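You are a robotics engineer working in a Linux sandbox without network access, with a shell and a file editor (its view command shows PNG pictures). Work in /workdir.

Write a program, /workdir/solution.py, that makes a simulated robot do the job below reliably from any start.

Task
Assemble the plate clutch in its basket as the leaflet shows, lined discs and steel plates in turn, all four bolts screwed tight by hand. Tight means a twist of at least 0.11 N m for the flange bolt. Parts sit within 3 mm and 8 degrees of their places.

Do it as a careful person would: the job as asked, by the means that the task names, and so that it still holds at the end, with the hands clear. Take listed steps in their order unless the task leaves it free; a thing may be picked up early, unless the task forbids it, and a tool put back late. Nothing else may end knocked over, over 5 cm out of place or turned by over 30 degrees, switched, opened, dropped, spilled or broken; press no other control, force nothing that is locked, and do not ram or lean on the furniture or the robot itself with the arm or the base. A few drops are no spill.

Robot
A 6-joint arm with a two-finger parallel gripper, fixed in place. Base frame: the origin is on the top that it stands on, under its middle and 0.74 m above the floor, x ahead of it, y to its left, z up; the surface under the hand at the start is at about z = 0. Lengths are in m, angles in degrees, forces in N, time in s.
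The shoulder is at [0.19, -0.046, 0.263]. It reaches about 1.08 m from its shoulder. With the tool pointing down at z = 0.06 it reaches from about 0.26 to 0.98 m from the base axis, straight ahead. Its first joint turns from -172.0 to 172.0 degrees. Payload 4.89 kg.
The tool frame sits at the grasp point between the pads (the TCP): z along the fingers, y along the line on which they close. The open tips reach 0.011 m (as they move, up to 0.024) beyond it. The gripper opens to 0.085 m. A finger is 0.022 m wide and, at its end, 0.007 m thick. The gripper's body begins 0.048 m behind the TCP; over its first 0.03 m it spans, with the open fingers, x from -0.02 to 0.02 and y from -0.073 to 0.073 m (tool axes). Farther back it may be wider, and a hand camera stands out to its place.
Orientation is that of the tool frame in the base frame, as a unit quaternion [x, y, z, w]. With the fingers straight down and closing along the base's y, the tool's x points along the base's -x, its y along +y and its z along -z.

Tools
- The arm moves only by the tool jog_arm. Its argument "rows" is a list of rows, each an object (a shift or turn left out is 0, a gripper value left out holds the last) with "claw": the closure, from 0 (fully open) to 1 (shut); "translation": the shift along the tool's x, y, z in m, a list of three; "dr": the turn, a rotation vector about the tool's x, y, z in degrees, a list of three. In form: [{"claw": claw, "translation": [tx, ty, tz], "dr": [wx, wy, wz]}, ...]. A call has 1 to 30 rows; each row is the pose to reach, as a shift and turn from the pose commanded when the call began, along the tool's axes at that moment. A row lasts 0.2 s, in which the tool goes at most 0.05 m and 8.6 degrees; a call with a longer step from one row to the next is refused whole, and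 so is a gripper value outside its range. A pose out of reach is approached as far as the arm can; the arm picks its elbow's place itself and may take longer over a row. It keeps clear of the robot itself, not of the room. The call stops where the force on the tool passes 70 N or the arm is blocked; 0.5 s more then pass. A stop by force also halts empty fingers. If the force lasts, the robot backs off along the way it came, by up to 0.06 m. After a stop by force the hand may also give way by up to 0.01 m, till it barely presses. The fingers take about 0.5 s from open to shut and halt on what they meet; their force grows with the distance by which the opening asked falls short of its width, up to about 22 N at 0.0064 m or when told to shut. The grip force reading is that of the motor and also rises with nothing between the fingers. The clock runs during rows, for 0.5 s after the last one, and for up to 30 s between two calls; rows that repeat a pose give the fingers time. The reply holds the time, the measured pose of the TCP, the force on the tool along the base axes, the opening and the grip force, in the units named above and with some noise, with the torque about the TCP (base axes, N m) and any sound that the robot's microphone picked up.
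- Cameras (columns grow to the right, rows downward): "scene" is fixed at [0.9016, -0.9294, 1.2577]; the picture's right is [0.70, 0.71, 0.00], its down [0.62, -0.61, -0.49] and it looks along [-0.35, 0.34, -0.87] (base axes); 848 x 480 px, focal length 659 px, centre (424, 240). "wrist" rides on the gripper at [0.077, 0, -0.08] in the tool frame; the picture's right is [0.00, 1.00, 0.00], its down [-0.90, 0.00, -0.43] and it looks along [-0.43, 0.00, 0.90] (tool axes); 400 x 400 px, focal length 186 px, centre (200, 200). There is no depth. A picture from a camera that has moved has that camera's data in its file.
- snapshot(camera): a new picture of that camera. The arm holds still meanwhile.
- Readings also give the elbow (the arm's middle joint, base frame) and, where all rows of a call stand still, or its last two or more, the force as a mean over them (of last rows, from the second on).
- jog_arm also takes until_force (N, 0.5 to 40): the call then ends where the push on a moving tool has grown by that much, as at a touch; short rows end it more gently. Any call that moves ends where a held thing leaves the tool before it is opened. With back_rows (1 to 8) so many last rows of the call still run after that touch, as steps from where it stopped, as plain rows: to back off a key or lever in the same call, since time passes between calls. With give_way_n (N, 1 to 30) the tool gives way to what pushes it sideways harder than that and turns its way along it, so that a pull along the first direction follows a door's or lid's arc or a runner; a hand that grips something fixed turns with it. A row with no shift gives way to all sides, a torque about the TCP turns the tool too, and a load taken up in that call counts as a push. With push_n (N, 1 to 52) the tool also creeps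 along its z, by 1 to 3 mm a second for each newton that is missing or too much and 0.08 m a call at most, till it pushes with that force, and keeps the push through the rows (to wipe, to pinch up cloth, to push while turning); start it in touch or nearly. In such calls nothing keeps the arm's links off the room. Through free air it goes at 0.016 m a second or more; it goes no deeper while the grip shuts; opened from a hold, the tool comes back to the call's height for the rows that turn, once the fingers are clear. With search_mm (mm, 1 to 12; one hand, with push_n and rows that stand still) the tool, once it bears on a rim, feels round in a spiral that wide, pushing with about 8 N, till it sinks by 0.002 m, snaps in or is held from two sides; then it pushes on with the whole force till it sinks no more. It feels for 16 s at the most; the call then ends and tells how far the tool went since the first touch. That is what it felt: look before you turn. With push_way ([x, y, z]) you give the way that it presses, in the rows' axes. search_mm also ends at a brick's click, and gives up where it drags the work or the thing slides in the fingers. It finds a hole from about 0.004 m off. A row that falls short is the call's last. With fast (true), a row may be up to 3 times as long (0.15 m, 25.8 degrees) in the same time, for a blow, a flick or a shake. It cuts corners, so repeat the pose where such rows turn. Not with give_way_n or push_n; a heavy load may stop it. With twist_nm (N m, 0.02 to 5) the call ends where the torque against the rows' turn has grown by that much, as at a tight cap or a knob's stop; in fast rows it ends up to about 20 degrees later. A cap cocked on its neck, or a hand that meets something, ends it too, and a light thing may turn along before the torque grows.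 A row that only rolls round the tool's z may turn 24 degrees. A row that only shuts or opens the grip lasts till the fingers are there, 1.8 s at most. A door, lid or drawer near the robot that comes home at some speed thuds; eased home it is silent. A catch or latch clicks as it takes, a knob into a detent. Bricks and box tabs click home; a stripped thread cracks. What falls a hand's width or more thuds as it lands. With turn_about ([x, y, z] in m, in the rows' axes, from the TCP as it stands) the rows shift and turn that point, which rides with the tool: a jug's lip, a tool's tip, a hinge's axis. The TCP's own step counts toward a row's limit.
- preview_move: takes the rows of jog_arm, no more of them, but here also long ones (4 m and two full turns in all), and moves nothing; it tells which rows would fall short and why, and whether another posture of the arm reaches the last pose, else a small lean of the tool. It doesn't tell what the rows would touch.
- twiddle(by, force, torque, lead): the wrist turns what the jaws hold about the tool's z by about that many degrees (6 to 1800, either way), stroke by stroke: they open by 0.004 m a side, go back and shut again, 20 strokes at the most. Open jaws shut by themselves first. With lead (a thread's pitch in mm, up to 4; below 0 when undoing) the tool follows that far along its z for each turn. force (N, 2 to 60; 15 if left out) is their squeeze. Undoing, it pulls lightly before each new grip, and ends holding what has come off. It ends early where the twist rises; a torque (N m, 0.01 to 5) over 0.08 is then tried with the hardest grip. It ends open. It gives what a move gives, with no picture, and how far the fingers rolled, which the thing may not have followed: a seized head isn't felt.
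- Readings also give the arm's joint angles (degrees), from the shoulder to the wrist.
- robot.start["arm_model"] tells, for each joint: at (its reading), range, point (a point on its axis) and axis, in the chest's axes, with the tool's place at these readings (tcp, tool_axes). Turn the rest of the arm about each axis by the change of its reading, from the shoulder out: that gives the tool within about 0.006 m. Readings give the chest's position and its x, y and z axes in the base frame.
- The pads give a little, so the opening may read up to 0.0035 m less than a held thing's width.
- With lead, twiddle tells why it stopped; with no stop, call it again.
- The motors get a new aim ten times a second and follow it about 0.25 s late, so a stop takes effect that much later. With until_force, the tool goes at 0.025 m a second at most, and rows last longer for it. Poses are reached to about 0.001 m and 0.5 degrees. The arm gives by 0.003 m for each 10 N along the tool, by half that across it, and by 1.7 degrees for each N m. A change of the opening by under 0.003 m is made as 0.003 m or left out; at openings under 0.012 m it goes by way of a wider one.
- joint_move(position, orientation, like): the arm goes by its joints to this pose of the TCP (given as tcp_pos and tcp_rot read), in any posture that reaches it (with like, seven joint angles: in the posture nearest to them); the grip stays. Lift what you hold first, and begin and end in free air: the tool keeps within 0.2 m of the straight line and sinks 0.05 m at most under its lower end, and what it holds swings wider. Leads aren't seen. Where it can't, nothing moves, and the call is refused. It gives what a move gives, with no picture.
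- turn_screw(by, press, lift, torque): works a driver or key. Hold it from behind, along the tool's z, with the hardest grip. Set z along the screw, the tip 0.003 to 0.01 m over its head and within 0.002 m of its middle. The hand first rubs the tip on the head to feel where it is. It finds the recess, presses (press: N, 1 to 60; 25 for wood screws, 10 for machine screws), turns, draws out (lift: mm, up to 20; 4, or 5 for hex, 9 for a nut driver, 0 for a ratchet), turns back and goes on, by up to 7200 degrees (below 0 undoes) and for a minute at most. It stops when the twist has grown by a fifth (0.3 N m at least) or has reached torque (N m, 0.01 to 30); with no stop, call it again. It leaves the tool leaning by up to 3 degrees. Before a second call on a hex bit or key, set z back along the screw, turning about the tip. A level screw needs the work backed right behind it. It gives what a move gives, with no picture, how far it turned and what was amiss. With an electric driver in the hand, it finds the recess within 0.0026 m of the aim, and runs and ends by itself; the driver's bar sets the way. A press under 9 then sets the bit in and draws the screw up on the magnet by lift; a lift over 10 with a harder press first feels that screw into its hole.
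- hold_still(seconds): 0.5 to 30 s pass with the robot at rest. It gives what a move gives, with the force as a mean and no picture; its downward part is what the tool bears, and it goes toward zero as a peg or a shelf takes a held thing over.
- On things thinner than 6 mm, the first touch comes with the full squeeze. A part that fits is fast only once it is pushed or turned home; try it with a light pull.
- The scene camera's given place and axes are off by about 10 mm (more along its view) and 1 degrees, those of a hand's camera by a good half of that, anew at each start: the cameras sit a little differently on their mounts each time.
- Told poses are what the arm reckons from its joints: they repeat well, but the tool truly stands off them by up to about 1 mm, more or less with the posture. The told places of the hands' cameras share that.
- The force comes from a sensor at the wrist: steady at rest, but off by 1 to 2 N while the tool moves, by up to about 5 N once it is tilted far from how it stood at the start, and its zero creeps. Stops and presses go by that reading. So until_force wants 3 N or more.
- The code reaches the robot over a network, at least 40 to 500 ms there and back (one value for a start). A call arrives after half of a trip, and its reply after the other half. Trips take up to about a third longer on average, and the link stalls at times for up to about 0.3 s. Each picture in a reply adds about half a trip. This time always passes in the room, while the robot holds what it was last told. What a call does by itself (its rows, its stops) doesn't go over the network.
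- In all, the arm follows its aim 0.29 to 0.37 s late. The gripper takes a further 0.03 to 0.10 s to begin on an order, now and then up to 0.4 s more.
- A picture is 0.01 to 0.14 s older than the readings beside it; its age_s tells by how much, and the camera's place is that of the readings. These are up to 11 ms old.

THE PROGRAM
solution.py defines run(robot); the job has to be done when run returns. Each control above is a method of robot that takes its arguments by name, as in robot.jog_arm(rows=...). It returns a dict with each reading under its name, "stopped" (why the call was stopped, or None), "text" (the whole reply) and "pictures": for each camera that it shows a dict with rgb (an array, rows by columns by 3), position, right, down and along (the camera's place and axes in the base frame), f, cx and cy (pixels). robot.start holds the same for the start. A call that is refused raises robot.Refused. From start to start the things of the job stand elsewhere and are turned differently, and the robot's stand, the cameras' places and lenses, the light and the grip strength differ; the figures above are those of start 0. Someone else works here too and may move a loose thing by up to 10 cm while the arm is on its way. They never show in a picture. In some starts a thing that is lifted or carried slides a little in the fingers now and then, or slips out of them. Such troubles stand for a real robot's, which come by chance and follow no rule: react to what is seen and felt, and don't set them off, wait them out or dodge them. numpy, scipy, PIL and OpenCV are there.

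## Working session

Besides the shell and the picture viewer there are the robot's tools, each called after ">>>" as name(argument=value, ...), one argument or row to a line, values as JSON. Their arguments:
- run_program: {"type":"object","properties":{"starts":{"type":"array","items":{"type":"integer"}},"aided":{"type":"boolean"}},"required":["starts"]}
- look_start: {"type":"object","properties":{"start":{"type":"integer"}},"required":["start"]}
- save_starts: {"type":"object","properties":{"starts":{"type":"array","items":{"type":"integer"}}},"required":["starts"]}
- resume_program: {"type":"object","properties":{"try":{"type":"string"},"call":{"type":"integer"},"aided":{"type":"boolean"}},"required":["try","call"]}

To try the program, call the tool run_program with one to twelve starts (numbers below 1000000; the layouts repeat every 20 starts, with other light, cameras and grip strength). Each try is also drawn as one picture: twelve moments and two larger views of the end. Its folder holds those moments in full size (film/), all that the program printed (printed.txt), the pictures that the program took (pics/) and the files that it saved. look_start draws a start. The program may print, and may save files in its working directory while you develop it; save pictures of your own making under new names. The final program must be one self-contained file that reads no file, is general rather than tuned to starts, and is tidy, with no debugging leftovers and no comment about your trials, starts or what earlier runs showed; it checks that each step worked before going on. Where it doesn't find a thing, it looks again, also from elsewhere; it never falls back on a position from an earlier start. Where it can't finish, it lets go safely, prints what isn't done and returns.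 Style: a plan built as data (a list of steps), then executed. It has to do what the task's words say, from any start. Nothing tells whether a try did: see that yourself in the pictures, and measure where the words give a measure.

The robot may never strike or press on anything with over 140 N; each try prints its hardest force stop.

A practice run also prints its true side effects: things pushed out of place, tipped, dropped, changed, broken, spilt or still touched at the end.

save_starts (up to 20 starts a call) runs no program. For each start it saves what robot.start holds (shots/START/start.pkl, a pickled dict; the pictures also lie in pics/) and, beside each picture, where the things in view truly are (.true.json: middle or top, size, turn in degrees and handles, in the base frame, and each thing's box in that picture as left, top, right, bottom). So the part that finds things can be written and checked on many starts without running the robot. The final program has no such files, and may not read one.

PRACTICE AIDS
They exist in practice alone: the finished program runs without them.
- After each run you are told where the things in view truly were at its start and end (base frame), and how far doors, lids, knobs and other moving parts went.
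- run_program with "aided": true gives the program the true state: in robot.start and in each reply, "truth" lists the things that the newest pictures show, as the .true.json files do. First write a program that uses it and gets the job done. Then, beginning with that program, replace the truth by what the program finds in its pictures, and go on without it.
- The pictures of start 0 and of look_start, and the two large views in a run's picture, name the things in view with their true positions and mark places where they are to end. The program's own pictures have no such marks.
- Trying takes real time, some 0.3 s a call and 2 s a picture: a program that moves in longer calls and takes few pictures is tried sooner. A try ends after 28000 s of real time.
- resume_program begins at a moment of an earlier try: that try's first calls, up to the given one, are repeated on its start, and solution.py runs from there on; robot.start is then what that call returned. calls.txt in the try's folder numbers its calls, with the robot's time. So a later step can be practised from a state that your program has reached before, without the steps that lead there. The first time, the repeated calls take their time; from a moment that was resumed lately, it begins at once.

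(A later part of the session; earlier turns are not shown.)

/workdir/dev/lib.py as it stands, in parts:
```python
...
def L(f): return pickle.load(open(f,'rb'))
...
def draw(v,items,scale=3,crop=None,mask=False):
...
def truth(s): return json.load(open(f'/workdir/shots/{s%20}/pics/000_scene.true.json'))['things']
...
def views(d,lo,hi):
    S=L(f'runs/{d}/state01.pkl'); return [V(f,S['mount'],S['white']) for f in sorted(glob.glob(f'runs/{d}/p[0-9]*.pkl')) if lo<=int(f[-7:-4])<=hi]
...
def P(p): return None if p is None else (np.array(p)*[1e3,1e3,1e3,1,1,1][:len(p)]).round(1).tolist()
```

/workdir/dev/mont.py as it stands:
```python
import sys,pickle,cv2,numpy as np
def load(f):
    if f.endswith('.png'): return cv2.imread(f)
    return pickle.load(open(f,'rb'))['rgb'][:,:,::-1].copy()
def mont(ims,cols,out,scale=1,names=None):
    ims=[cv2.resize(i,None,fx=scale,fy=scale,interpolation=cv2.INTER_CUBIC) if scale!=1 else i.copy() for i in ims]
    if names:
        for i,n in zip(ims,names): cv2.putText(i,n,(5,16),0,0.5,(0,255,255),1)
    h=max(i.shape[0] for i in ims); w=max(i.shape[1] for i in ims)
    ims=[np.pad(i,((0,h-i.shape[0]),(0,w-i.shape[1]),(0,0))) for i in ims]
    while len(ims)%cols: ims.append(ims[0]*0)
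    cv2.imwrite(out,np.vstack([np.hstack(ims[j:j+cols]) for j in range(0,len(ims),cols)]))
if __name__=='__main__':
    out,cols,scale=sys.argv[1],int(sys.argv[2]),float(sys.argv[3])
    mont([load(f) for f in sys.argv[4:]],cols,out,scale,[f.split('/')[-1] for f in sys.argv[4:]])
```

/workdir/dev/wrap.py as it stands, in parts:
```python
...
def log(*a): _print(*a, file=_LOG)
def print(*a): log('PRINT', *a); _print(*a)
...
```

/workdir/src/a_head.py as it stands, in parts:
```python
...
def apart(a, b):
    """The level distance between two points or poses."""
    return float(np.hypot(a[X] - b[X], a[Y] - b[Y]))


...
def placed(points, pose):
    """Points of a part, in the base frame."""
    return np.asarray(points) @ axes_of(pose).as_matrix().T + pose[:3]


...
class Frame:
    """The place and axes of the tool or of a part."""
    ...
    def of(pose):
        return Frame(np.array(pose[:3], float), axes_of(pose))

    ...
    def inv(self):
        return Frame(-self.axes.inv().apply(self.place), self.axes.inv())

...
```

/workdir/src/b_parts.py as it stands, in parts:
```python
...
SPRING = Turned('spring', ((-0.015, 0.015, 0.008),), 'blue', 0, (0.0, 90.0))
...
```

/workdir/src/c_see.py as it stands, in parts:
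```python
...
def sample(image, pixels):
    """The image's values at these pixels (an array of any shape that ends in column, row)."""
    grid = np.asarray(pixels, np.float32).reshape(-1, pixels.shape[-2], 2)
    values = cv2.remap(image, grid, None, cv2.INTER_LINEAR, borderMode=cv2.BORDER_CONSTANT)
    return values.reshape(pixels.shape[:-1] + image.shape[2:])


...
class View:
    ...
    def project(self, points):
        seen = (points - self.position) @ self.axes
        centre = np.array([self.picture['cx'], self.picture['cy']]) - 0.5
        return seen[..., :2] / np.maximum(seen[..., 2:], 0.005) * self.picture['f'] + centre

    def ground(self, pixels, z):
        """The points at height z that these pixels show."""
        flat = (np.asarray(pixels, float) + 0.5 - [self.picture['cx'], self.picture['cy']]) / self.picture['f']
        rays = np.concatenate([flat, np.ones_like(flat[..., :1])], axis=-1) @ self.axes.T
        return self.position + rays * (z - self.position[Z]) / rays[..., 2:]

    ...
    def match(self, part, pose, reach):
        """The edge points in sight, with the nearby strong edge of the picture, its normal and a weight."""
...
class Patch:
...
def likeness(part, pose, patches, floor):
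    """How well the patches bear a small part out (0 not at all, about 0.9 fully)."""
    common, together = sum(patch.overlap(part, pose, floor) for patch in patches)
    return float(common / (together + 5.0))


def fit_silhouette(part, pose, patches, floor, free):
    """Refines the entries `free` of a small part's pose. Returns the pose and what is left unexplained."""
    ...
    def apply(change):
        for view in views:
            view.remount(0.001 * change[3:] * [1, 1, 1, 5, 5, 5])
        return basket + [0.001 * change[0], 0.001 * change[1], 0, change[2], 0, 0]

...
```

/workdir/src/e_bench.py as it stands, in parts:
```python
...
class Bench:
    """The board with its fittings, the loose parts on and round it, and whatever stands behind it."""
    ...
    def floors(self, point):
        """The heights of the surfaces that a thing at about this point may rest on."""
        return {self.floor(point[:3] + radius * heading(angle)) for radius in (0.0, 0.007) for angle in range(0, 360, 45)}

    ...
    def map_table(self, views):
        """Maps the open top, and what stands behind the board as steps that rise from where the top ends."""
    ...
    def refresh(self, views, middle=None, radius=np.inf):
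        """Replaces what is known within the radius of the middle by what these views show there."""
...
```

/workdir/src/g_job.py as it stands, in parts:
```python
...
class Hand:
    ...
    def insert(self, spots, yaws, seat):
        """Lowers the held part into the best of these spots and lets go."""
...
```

```bash
cd /workdir; cat dev/wrap.py dev/lib.py dev/build.sh dev/ed.py dev/t7.py dev/t3.py; ls runs | tail -20
```

```text
import pickle as _pk, time as _tm, traceback as _tb
_LOG = open('log.txt', 'w', buffering=1)
_print = print
def log(*a): _print(*a, file=_LOG)
def print(*a): log('PRINT', *a); _print(*a)
np.set_printoptions(suppress=True, linewidth=250, precision=1)
_NM={'centre washer':WASHER,'splined centre':CENTRE,'lined disc':DISC,'toothed steel plate':PLATE,'spring cover':COVER,'push piece':PUSH_PIECE,'blue spring':SPRING,'flange bolt':BOLT}
def _p(pose): return None if pose is None else np.array(pose,float) * [1000, 1000, 1000, 1, 1, 1]
class Spy:
    truth = None
    def __init__(s, robot):
        s.robot = robot; s.start = robot.start; s.Refused = robot.Refused; s.n = 0; s.last = robot.start
    def __getattr__(s, name):
        def call(**kw):
            s.n += 1
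            r = getattr(s.robot, name)(**kw)
            if name == 'snapshot':
                pic = dict(r['pictures'][kw['camera']]); Spy.truth = r.get('truth')
                pic.update({k: s.last[k] for k in ('tcp_pos', 'tcp_rot', 'width')}, truth=r.get('truth'))
                _pk.dump(pic, open(f'p{s.n:03d}.pkl', 'wb')); log(s.n, 'SNAP')
            elif name == 'preview_move': log(s.n, 'preview', r['text'][:110].replace('\n', ' '))
            else:
                s.last = r
                std = ('time','tcp_pos','tcp_rot','ft_force','wrist_torque','width','grasp_force','joint angles','elbow','joints allow','chest','mean force')
                extra = [l[:70] for l in r['text'].split('\n') if not l.startswith(std)]
                f = Frame(np.array(r['tcp_pos']), Rot.from_quat(r['tcp_rot']))
                log(s.n, 't%.0f' % r['time'], len(kw.get('rows', [])), *[f'{k[:5]}={v}' for k, v in kw.items() if k not in ('rows', 'push_way')], (f.place * 1000).round(1), 's%.0f l%.0f' % (wrap(f.side), f.tilt), 'j%.0f' % r['joint angles'][-1], 'F', r['ft_force'], 'Tz', r['wrist_torque'][2], 'w%.1f' % (r['width'] * 1000), 'g%.0f' % r['grasp_force'], *extra)
            return r
        return call
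def _err(part, pose):
    ts = [t for t in Spy.truth or [] if _NM.get(t['name']) is part]
    if not ts or pose is None: return ''
    t = min(ts, key=lambda t: np.linalg.norm(t['centre'] - pose[:3]))
    return f"err {(pose[:3] - t['centre']) * 1000} yaw {wrap(pose[YAW] - t['yaw'], getattr(part, 'period', 360)):.1f} tilt {t['tilt']}"
def _hook(cls, name, before=None, after=None):
    old = getattr(cls, name)
    def new(self, *a, **k):
        if before: before(self, *a, **k)
        r = old(self, *a, **k)
        if after: after(self, r, *a, **k)
        return r
    setattr(cls, name, new)
def _things(b): return ' | '.join(f'{t.part.name[-6:]} {_p(t.pose)[:5].round().astype(int).tolist()} {t.sureness:.2f}' for t in b.things)
_hook(Eyes, 'find_basket', after=lambda s, r: log('# CAL', s.mount * 1000, _p(r)))
_hook(Hand, 'survey', lambda s: log('# survey'), lambda s, r: log('# things', _things(s.bench)))
_hook(Hand, 'look_closely', lambda s, p: log('# closely', p[:3] * 1000), lambda s, r, p: log('# near', [(t.part.name, _p(t.pose), round(t.sureness, 2), _err(t.part, t.pose)) for t in s.bench.things if apart(t.pose, p) < 0.04]))
_hook(Hand, 'take', lambda s, t, o: log('# take', t.part.name, _p(t.pose), 'awk %.1f' % o.awkward, 'side %.0f tilt %.0f' % (wrap(o.frame.side), o.frame.tilt), 'room %.1f' % (1000 * clearance(o.frame, (o.hold.before,), s.bench.solids(s.bench.under(t), t), 0))))
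_hook(Bench, 'confirm', after=lambda s, r, t, v: log('# confirm', _p(r), _err(t.part, r)))
_hook(Hand, 'measure_held', lambda s: setattr(s, '_was', (s.arm.tool * s.held.frame).pose), lambda s, r: log('# held', _p((s.arm.tool * s.held.frame).pose - s._was), _err(s.held.part, (s.arm.tool * s.held.frame).pose)))
def _peek(s):
    if s.held and isinstance(s.held.part, Turned) and getattr(s, '_peek', False):
        s._peek = False; s.eyes.snap(); pose = (s.arm.tool * s.held.frame).pose
        log('# small held', _p(pose), _err(s.held.part, pose))
_hook(Hand, 'check_hold', after=lambda s, r: _peek(s))
_hook(Hand, 'insert', lambda s, *a: setattr(s, '_peek', Spy.truth is not None))
_hook(Hand, 'abandon', lambda s: log('# abandon'))
_hook(Job, 'coax', lambda s, r: log('# coax'))
_hook(Hand, 'lay_down', lambda s: log('# lay down'))
_hook(Hand, 'insert', lambda s, *a: log('# insert', s.held.part.name, _p(s.held.frame.pose)), lambda s, r, *a: log('# inserted'))
_hook(Job, 'measure_posts', after=lambda s, r, v: log('# centre', _p(s.centre), _err(CENTRE, s.centre), s.filled))
_hook(Job, 'tighten', after=lambda s, r: log('# tight', r))
_perform, _run = perform, run
def perform(job, step, troubles):
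    log('#### STEP', step.name, job.arm.robot.n)
    _save(job, step)
    check = step.check
    def checked(job, step):
        r = check(job, step)
        log('# check', r, [(t['centre'], t['tilt']) for t in Spy.truth or [] if _NM.get(t['name']) is step.part and job.bench.in_basket(t['centre'])], [_p(t.pose) for t in job.bench.things if job.bench.in_basket(t.pose)] if job.bench else '')
        return r
    return _perform(job, Step(step.name, step.action, checked, step.part, step.height, step.loose), troubles)
_PARTS = [WASHER, CENTRE, DISC, PLATE, COVER, PUSH_PIECE, SPRING, BOLT]
def _save(job, step):
    b = job.bench
    if b is None: return
    _pk.dump(dict(step=step.name, call=job.arm.robot.n, mount=job.eyes.mount, white=job.eyes.white, basket=b.basket, top=b.top, walls=b.walls, fittings=b.fittings, ledges=b.ledges, loose=[b.loose[p] for p in _PARTS],
                  things=[(_PARTS.index(t.part), t.pose, t.sureness) for t in b.things], stale=job.stale, centre=job.centre, sprung=job.sprung, bolted=job.bolted),
             open(f'state{[s.name for s in PLAN].index(step.name):02d}.pkl', 'wb'))
def _load(job, f):
    d = _pk.load(open(f, 'rb')); b = job.bench = Bench(d['basket']); job.eyes.mount, job.eyes.white = d['mount'], d['white']
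    b.top, b.walls, b.fittings = d['top'], d['walls'], d['fittings']; b.ledges = d['ledges']; b.loose = dict(zip(_PARTS, d['loose'])); b.things = [Thing(_PARTS[k], p, s) for k, p, s in d['things']]
    job.stale, job.centre, job.sprung, job.bolted = d['stale'], d['centre'], d['sprung'], d['bolted']; job.filled = set(job.bolted)
    return [s.name for s in PLAN].index(d['step'])
RESUME, UNTIL = None, 99
def run(robot):
    global PLAN
    try:
        robot = Spy(robot)
        job, troubles = Job(robot), (Trouble, robot.Refused)
        first = _load(job, RESUME) if RESUME else 0
        left = list(PLAN)[first:UNTIL]
        while left and perform(job, left[0], troubles): left.pop(0)
        try: job.stand_clear()
        except troubles as t: print('standing clear', t)
        print('LEFT', [s.name for s in left][:1], 'time', job.arm.reading['time'])
    except Exception:
        log(_tb.format_exc()); print('CRASH', _tb.format_exc()[-300:])
import sys,glob,pickle,json,os
sys.path.insert(0,'/workdir/dev')
from mont import mont
for _f in sorted(glob.glob('/workdir/src/[a-y]_*.py')): exec(compile(open(_f).read(),_f,'exec'))
def L(f): return pickle.load(open(f,'rb'))
def V(f,mount=(0,)*6,white=(1,1,1)):
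    c=L(f) if isinstance(f,str) else f
    hand=(Frame(np.array(c['tcp_pos']),Rot.from_quat(c['tcp_rot'])),c['width']) if c.get('tcp_pos') is not None and c['rgb'].shape[1]==400 else None
    return View(c,hand,mount,white)
def draw(v,items,scale=3,crop=None,mask=False):
    im=cv2.resize(np.asarray(v.picture['rgb'])[:,:,::-1].copy(),None,fx=scale,fy=scale,interpolation=cv2.INTER_CUBIC)
    if mask:
        m=cv2.resize(v.clear,None,fx=scale,fy=scale); cs,_=cv2.findContours((m>0.5).astype(np.uint8),cv2.RETR_LIST,1); cv2.drawContours(im,cs,-1,(0,255,255),1)
    allp=[]
    for part,pose in items:
        px=v.project(placed(part.edges[:,:3] if isinstance(part,Flat) else part.rims.reshape(-1,3),np.array(pose,float))); allp.append(px)
        for p in px:
            if abs(p).max()<2000: cv2.circle(im,tuple(np.rint(((p+0.5)*scale-0.5)*16).astype(int)),14,(0,0,255),-1,cv2.LINE_AA,4)
    if crop:
        c=(np.vstack(allp).min(0)+np.vstack(allp).max(0))/2*scale; im=cv2.getRectSubPix(im,(crop,crop),(float(round(c[0]))-.5,float(round(c[1]))-.5))
    return im
def truth(s): return json.load(open(f'/workdir/shots/{s%20}/pics/000_scene.true.json'))['things']
np.set_printoptions(suppress=True,linewidth=200,precision=4)
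RUNS=sorted(glob.glob('/workdir/runs/02[01]_start1??'))
def RV(d,n,I=None):
    I=I or L(d+'/info.pkl'); return V(d+f'/p{n:03d}.pkl',I['mount'],I['white'])
def survey_views(d):
    I=L(d+'/info.pkl'); ns=[int(f[-7:-4]) for f in sorted(glob.glob(d+'/p[0-9]*.pkl'))]
    return I,[RV(d,n,I) for n in ns if I['n0']<n<=I['n1']]
class FakeRobot:
    def __init__(s,b):
        f=Frame.tool([b[0],b[1],0.165],0); j1=bearing(f.place-COLUMN)-np.degrees(np.arcsin(0.133/apart(f.place,COLUMN)))
        s.start=dict(tcp_pos=f.place,tcp_rot=f.axes.as_quat(),width=0.05); s.start['joint angles']=[0]*6+[wrap(j1+180)]
    def preview_move(s,rows): return dict(text='')
PARTS=[WASHER, CENTRE, DISC, PLATE, COVER, PUSH_PIECE, SPRING, BOLT]
def job_of(f):
    d=L(f); j=Job(FakeRobot(d['basket'])); b=j.bench=Bench(d['basket']); j.eyes.mount,j.eyes.white=d['mount'],d['white']
    b.top,b.walls=d['top'],np.array([np.append(w,-1.0)[:8] for w in d['walls']]); b.things=[Thing(PARTS[k],p,s) for k,p,s in d['things']]; j.centre=d['centre']
    if 'ledges' in d: b.ledges,b.fittings,b.loose=d['ledges'],d['fittings'],dict(zip(PARTS,d['loose']))
    return j
def views(d,lo,hi):
    S=L(f'runs/{d}/state01.pkl'); return [V(f,S['mount'],S['white']) for f in sorted(glob.glob(f'runs/{d}/p[0-9]*.pkl')) if lo<=int(f[-7:-4])<=hi]
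def show(v,p,sc=3,n=330): return draw(v,[(Flat('x',arc(0.0001,0.0),360,0,0,0),np.array([*p[:3],0,0,0]))],sc,n)
def P(p): return None if p is None else (np.array(p)*[1e3,1e3,1e3,1,1,1][:len(p)]).round(1).tolist()
#!/bin/bash
# usage: build.sh [python line appended to the practice build] | build.sh final
cd /workdir
if [ "$1" = final ]; then cat src/*.py > solution.py; else cat src/*.py dev/wrap.py > solution.py; echo "$1" >> solution.py; fi
python3 -m py_compile solution.py && rm -rf __pycache__ && wc -l solution.py
def sub(f,a,b,n=1):
    f='/workdir/src/'+f if not f.startswith('dev') else '/workdir/'+f
    s=open(f).read(); assert s.count(a)==n,(f,a,s.count(a)); open(f,'w').write(s.replace(a,b))
def between(f,a,b,new):
    f='/workdir/src/'+f if not f.startswith('dev') else '/workdir/'+f
    s=open(f).read(); assert s.count(a)==1,(f,a,s.count(a)); i=s.index(a); j=s.index(b,i+1) if b else len(s); open(f,'w').write(s[:i]+new+s[j:])
from lib import *
import time
class Stop(Exception): pass
def ins(j,spots,yaws,seat):
    got=[]; old=j.choose
    def ch(*a,**k): got.append(old(*a,**k)); raise Stop
    j.choose=ch
    try: j.insert(spots,yaws,seat)
    except Stop: pass
    del j.choose; p=got[0]
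    return p,' -> '+(f'p{near(j,p.pose):.0f} z{p.pose[Z]*1000:.0f} s{wrap(p.frame.side):.0f} l{np.degrees(np.arccos(-p.frame.axes.apply(UP)[Z])):.0f}/{p.pose[PITCH]:.0f} r{1000*clearance(p.frame,(j.held.hold.after,),j.bench.solids(),0):.1f}' if p else 'NONE')
def near(j,pose): return min(POST_BEARINGS,key=lambda a:apart(j.post(a),pose))
def fetch(j,part):
    b=j.bench
    for g,t in product((fitting_grasps,shifting_grasps),j.candidates(part)):
        fl=b.under(t); o=j.choose(g(t,fl),floor=fl,without=t)
        if o: break
    else: return None,f'{part.name} NONE'
    room=clearance(o.frame,(o.hold.before,o.hold.width),b.solids(fl,t),fl)*1000
    b.things.remove(t); j.held=Held(part,in_hand(part,t.pose,o.frame),o.hold,o.frame)
    return g is fitting_grasps,f'{part.name[-5:]}{"" if isinstance(part,Flat) or t.upright else " lying%.0f"%t.pose[PITCH]}{" SHIFT" if g is shifting_grasps else ""} s{wrap(o.frame.side):.0f} l{o.frame.tilt:.0f} r{room:.0f}'
if __name__=='__main__':
 for d in sys.argv[1:]:
    S=L(f'runs/{d}/state01.pkl'); n=L(f'runs/{d}/state02.pkl')['call']; vs=views(d,S['call']+1,n)[:8]
    j=Job(FakeRobot(S['basket'])); b=j.bench=Bench(S['basket']); b.map_table(vs); b.refresh(vs); j.centre=b.basket+[0,0,0.068,0,0,0]
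    out=[str(len(b.things)),str([P(t.pose[:3]) for t in b.things if t.part is SPRING and abs(t.pose[Z]-0.027)>0.001])]
    for st in PLAN[1:]:
        ok,s=fetch(j,st.part); part=st.part; at=b.basket+[0,0,st.height,0,0,0]
        if ok:
            if isinstance(part,Flat): p,r=ins(j,[b.basket],SIDES if part is WASHER else j.turn_of(part)+np.arange(0,360,part.period),SEATS[part])
            elif part is PUSH_PIECE: p,r=ins(j,[b.basket],SIDES,SEATS[part])
            else:
                done=j.sprung if part is SPRING else j.bolted
                p,r=ins(j,j.posts(done),SIDES,SEATS[part])
                if p: a=near(j,p.pose); done.add(a); at=np.array([*j.post(a)[:2],st.height,0,0,0])
            s+=r
        b.fix(Thing(part,at))
        if 'NONE' in s or 'lying' in s or part is PUSH_PIECE: out.append(s)
    print(d[-3:],*out,sep=' | ')
from lib import *
import time
NM={'centre washer':WASHER,'splined centre':CENTRE,'lined disc':DISC,'toothed steel plate':PLATE,'spring cover':COVER,'push piece':PUSH_PIECE,'blue spring':SPRING,'flange bolt':BOLT}
def alltruth(d,nmax):
    T=[]
    for f in sorted(glob.glob(d+'/p[0-9]*.pkl')):
        if int(f[-7:-4])<=nmax:
            T+=[t for t in L(f)['truth'] if t['name'] in NM and all(apart(t['centre'],u['centre'])>0.004 for u in T)]
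    return T
def report(b,T):
    out=[]; err=[]; socks=placed(SOCKETS[BOLT],b.basket); lo={}
    for th in b.things:
        u=min(T,key=lambda u:apart(u['centre'],th.pose)); e=(th.pose[:3]-u['centre'])*1000
        if np.linalg.norm(e)>10:
            if not(th.part is BOLT and th.upright and min(np.linalg.norm(socks-th.pose[:3],axis=1))<0.003): out.append(f'EXTRA {th.part.name} {(Frame.of(b.basket).inv().apply(th.pose[:3])*1000).round()} {th.pose[3:5].round()} {th.sureness:.2f}')
        elif NM[u['name']] is not th.part or abs(th.pose[PITCH]-u['tilt'])>10 or abs(e).max()>2: out.append(f'BAD {u["name"]} t{u["tilt"]} as {th.part.name} {e.round(1)} {th.pose[3:5].round()}')
        else: err.append(e); k=th.part.name[:3]; lo[k]=min(lo.get(k,1),round(th.sureness,2))
    out+=[f'MISS {u["name"]} {u["centre"]}' for u in T if all(apart(u['centre'],th.pose)>0.01 for th in b.things)]
    return [len(b.things),np.std(err,0).round(1),' '.join(f'{k}{v}' for k,v in sorted(lo.items())),*out]
if __name__=='__main__':
  for d in [RUNS[int(a)] for a in sys.argv[1:]] or RUNS:
    I,vs=survey_views(d); b=Bench(I['basket']); t=time.time(); b.map_table(vs); cv2.imwrite(f'v/top{d[-3:]}.png',b.top[100:330]*255); b.refresh(vs); t=time.time()-t
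    print(d[-3:],'t %.0f'%t,*report(b,alltruth(d,I['n1'])),sep=' | ')
025_start116
025_start117
026_start100
026_start101
026_start103
026_start110
026_start116
026_start117
027_start100
028_start100
029_start100
030_start100
031_start124
031_start125
031_start127
031_start129
031_start131
031_start133
031_start136
031_start137
```

```bash
cd /workdir; cat > dev/t8.py <<'E'
from lib import *
d='031_start127'
S=L(f'runs/{d}/state01.pkl'); n=L(f'runs/{d}/state02.pkl')['call']; vs=views(d,S['call']+1,n)[:8]
b=Bench(S['basket']); b.map_table(vs)
tr=np.array([0.253,-0.519,0.027])
print('local',Frame.of(b.basket).inv().apply(tr), P(b.basket))
old=Bench.try_small
def ts(self,parts,view,pixel,patches):
    r=old(self,parts,view,pixel,patches)
    if apart(r.pose,tr)<0.02:
        print('floors',self.floors(view.ground(pixel, 0.022)) | self.floors(view.ground(pixel, 0.008)), P(r.pose), r.sureness, [P(p.view.position) for p in patches])
        for z,fl in ((0.015,0),(0.027,0.012)):
            pose,c=fit_silhouette(SPRING,np.array([*tr[:2],z,0,0,0]),patches,fl,(X,Y)); print(P(pose),c,likeness(SPRING,pose,patches,fl))
        cv2.imwrite('v/e.png',np.hstack([draw(p.view,[(SPRING,np.array([*tr,0,0,0]))],5,400) for p in patches]))
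    return r
Bench.try_small=ts
b.refresh(vs)
E
python3 dev/t8.py
```

```text
local [-0.0951 -0.1029  0.027 ] [347.5, -415.6, 0.0, 0.3, 0.0, 0.0]
floors {0.0} [250.6, -520.4, 15.0, 0.0, 0.0, 0.0] 0.5766324996948242 [[383.4, -515.6, 260.5], [384.2, -715.5, 262.1], [380.6, -316.2, 261.1]]
[250.9, -520.5, 15.0, 0.0, 0.0, 0.0] 144.08639123104174 0.5763551592826843
[252.8, -520.7, 27.0, 0.0, 0.0, 0.0] 46.280234559255454 0.7471320629119873
```

```bash
cd /workdir; python3 - <<'E'
import sys; sys.path.insert(0,'dev')
from lib import *
for s in range(20):
    T=truth(s)
    if s==0: print(sorted({t['name'] for t in T}))
    B=[t for t in T if 'board' in t['name'] or 'tray' in t['name'] or 'mat' in t['name']]
    K=[t for t in T if 'basket' in t['name']]
    print(s,[(t['name'],t.get('centre'),t.get('size'),t.get('yaw')) for t in B+K])
E
```

```text
['blue spring', 'centre washer', 'flange bolt', 'lined disc', 'push piece', 'splined centre', 'spring cover', 'toothed steel plate']
0 []
1 []
2 []
3 []
4 []
5 []
6 []
7 []
8 []
9 []
10 []
11 []
12 []
13 []
14 []
15 []
16 []
17 []
18 []
19 []
```

View /workdir/v/e.png

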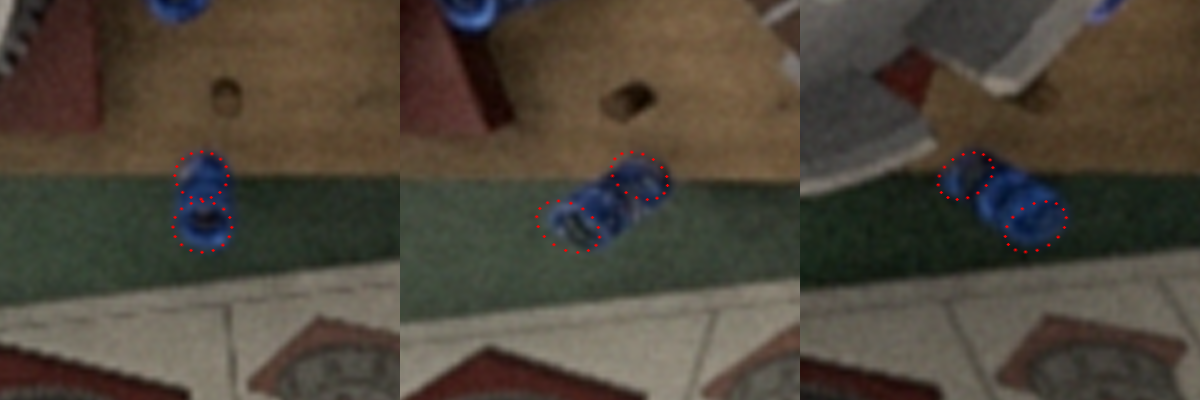

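```bash
cd /workdir; cat > dev/t9.py <<'E'
from lib import *
for d in sorted(glob.glob('runs/031_*')):
    d=d[5:]
    S=L(f'runs/{d}/state01.pkl'); n=L(f'runs/{d}/state02.pkl')['call']; vs=views(d,S['call']+1,n)[:8]
    B=S['basket']; out=[]
    for name,ax,rng,others in (('back',0,np.arange(-0.08,-0.11,-0.0005),np.arange(-0.4,0.4,0.01)),('front',0,np.arange(0.235,0.265,0.0005),np.arange(-0.4,0.4,0.01)),('left',1,np.arange(0.42,0.46,0.0005),np.arange(-0.08,0.24,0.01)),('right',1,np.arange(-0.39,-0.44,-0.0005),np.arange(-0.08,0.24,0.01))):
        es=[]
        for o in others:
            pts=np.zeros((len(rng),3)); pts[:,ax]=rng; pts[:,1-ax]=o; pts[:,2]=0.012; pts=placed(pts,B)
            v=min(vs,key=lambda v:apart(v.position,pts[0]))
            c=sample(v.rgb,v.project(pts)); w=(c[:,0]-c[:,1])/(c[:,0]+c[:,1]+10)
            if w[:6].mean()>0.04 and w[-6:].mean()<-0.03 and sample(v.clear,v.project(pts)).min()>0.9: es.append(rng[np.argmax(w<(w[:6].mean()+w[-6:].mean())/2)])
        out.append(f'{name} {np.median(es)*1000:.1f} ({len(es)})' if es else name)
    print(d,*out)
E
python3 dev/t9.py
```

```text
031_start124 back -95.5 (75) front 245.0 (80) left 429.5 (32) right -429.5 (32)
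031_start125 back -95.5 (75) front 245.5 (80) left 430.0 (32) right -430.0 (32)
031_start127 back -95.3 (72) front 245.5 (80) left 430.0 (31) right -430.0 (30)
031_start129 back -95.0 (73) front 246.0 (80) left 430.5 (29) right -430.0 (32)
031_start131 back -94.0 (37) front 245.5 (80) left 430.0 (31) right -430.0 (32)
031_start133 back -94.5 (73) front 245.5 (80) left 429.5 (31) right -430.0 (32)
031_start136 back -93.0 (75) front 245.8 (80) left 430.5 (30) right -429.0 (32)
031_start137 back -94.0 (72) front 244.5 (72) left 430.5 (28) right -429.8 (32)
```

```bash
cd /workdir; for d in runs/0{2[2-9],3}*_start*; do [ -f $d/log.txt ] || continue; python3 - $d <<'E'
import sys,re
d=sys.argv[1]; L=open(d+'/log.txt').read().split('\n'); take=None; n=0; out=[]; tg=None
for i,l in enumerate(L):
    if l.startswith('# take'): take=l[7:19]; n+=1; tg=None; ins=False
    m=re.match(r'\d+ t(\d+) ',l)
    if m:
        t=int(m.group(1)); g=re.search(r' g(\d+)',l)
        if take and tg is None and g and int(g.group(1))>12: tg=t
        if 'left the tool' in l: out.append(f"#{n} {take} +{t-tg if tg else None}s {re.search(r'\[[^]]*\]',l).group(0)}")
cal=[l for l in L if l.startswith('# CAL')]
print(d[5:],n,'lifts',out, re.findall(r'\[[^]]*\]',cal[0])[1][:15] if cal else '')
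E
done 2>&1 | cut -c1-330
```

```text
022_start100 7 lifts [] [ 347.5 -365.5 
023_start100 15 lifts [] [ 347.6 -365.5 
023_start102 15 lifts ['#9 steel plate  +1s [ 289.1 -204.7  127.1]'] [ 297.7 -414.6 
023_start103 13 lifts [] [ 296.1 -415.5 
023_start108 12 lifts [] [ 346.3 -414.5 
023_start116 14 lifts [] [ 346.9 -365.4 
023_start117 9 lifts [] [ 246.6 -415.2 
024_start102 0 lifts [] 
024_start103 0 lifts [] 
024_start116 0 lifts ['#0 None +Nones [ 507.1 -154.8   42.4]'] 
024_start117 0 lifts ['#0 None +Nones [ 406.4 -204.4   40. ]'] 
025_start103 0 lifts ['#0 None +Nones [ 457.3 -203.2   83.7]', '#0 None +Nones [ 455.8 -201.    89.5]', '#0 None +Nones [ 456.3 -202.7   78.5]'] 
025_start116 0 lifts ['#0 None +Nones [ 507.1 -153.9   86. ]'] 
025_start117 0 lifts ['#0 None +Nones [ 408.1 -203.9   86.5]', '#0 None +Nones [ 406.9 -203.3   37.1]', '#0 None +Nones [ 412.7 -206.    67.1]', '#0 None +Nones [ 407.6 -204.6   37.9]', '#0 None +Nones [ 424.4 -206.3   87.8]'] 
026_start100 11 lifts [] [ 347.5 -365.5 
026_start101 11 lifts [] [ 297.2 -415.1 
026_start103 11 lifts [] [ 296.1 -415.5 
026_start110 13 lifts [] [ 296.6 -415.2 
026_start116 14 lifts [] [ 346.9 -365.3 
026_start117 2 lifts ['#2 centre washe +Nones [ 450.6 -383.6   43.5]'] [ 246.6 -415.1 
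027_start100 1 lifts [] 
028_start100 1 lifts [] 
029_start100 8 lifts [] 
030_start100 3 lifts ['#1 flange bolt  +26s [ 342.7 -411.1  109.5]'] 
031_start124 15 lifts [] [ 346.9 -414.6 
031_start125 23 lifts ['#1 centre washe +9s [ 346.8 -415.4   91.2]', '#11 spring cover +4s [ 408.9 -277.6  165.1]'] [ 346.3 -415.4 
031_start127 19 lifts [] [ 347.5 -415.6 
031_start129 26 lifts ['#19 flange bolt  +9s [ 288.3 -450.8  165.2]'] [ 297.3 -414.7 
031_start131 23 lifts ['#8 steel plate  +1s [380.7 -35.6 133.2]'] [ 347.4 -365.1 
031_start133 21 lifts ['#19 flange bolt  +Nones [ 474.4 -304.4   38.6]'] [ 346.6 -365.1 
031_start136 22 lifts [] [ 346.4 -365.3 
031_start137 23 lifts ['#1 centre washe +3s [ 447.2 -379.2  164.4]', '#10 steel plate  +2s [ 232.4 -111.7  165. ]'] [ 246.8 -414.7 
```

```bash
cd /workdir; grep -c '# coax' runs/0*/log.txt | grep -v ':0'; ls dev; python3 - <<'E'
import cv2,numpy as np
ims=[cv2.imread(f'/workdir/shots/{s}/pics/000_scene.png') for s in (0,7,11,16)]
cv2.imwrite('/workdir/v/e.png',np.vstack([np.hstack(ims[:2]),np.hstack(ims[2:])]))
E
```

```text
runs/031_start136/log.txt:1
base0.py
base1.py
build.sh
cal0.npy
cal0.py
crop.py
ctx.sh
ed.py
exp.py
exp_data.py
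exp_ring.py
geo.py
lg.sh
lib.py
m0.npy
m2.py
m3.py
m4.py
meas.py
mont.py
t.py
t2.py
t3.py
t4.py
t5.py
t6.py
t7.py
t8.py
t9.py
wrap.py
```

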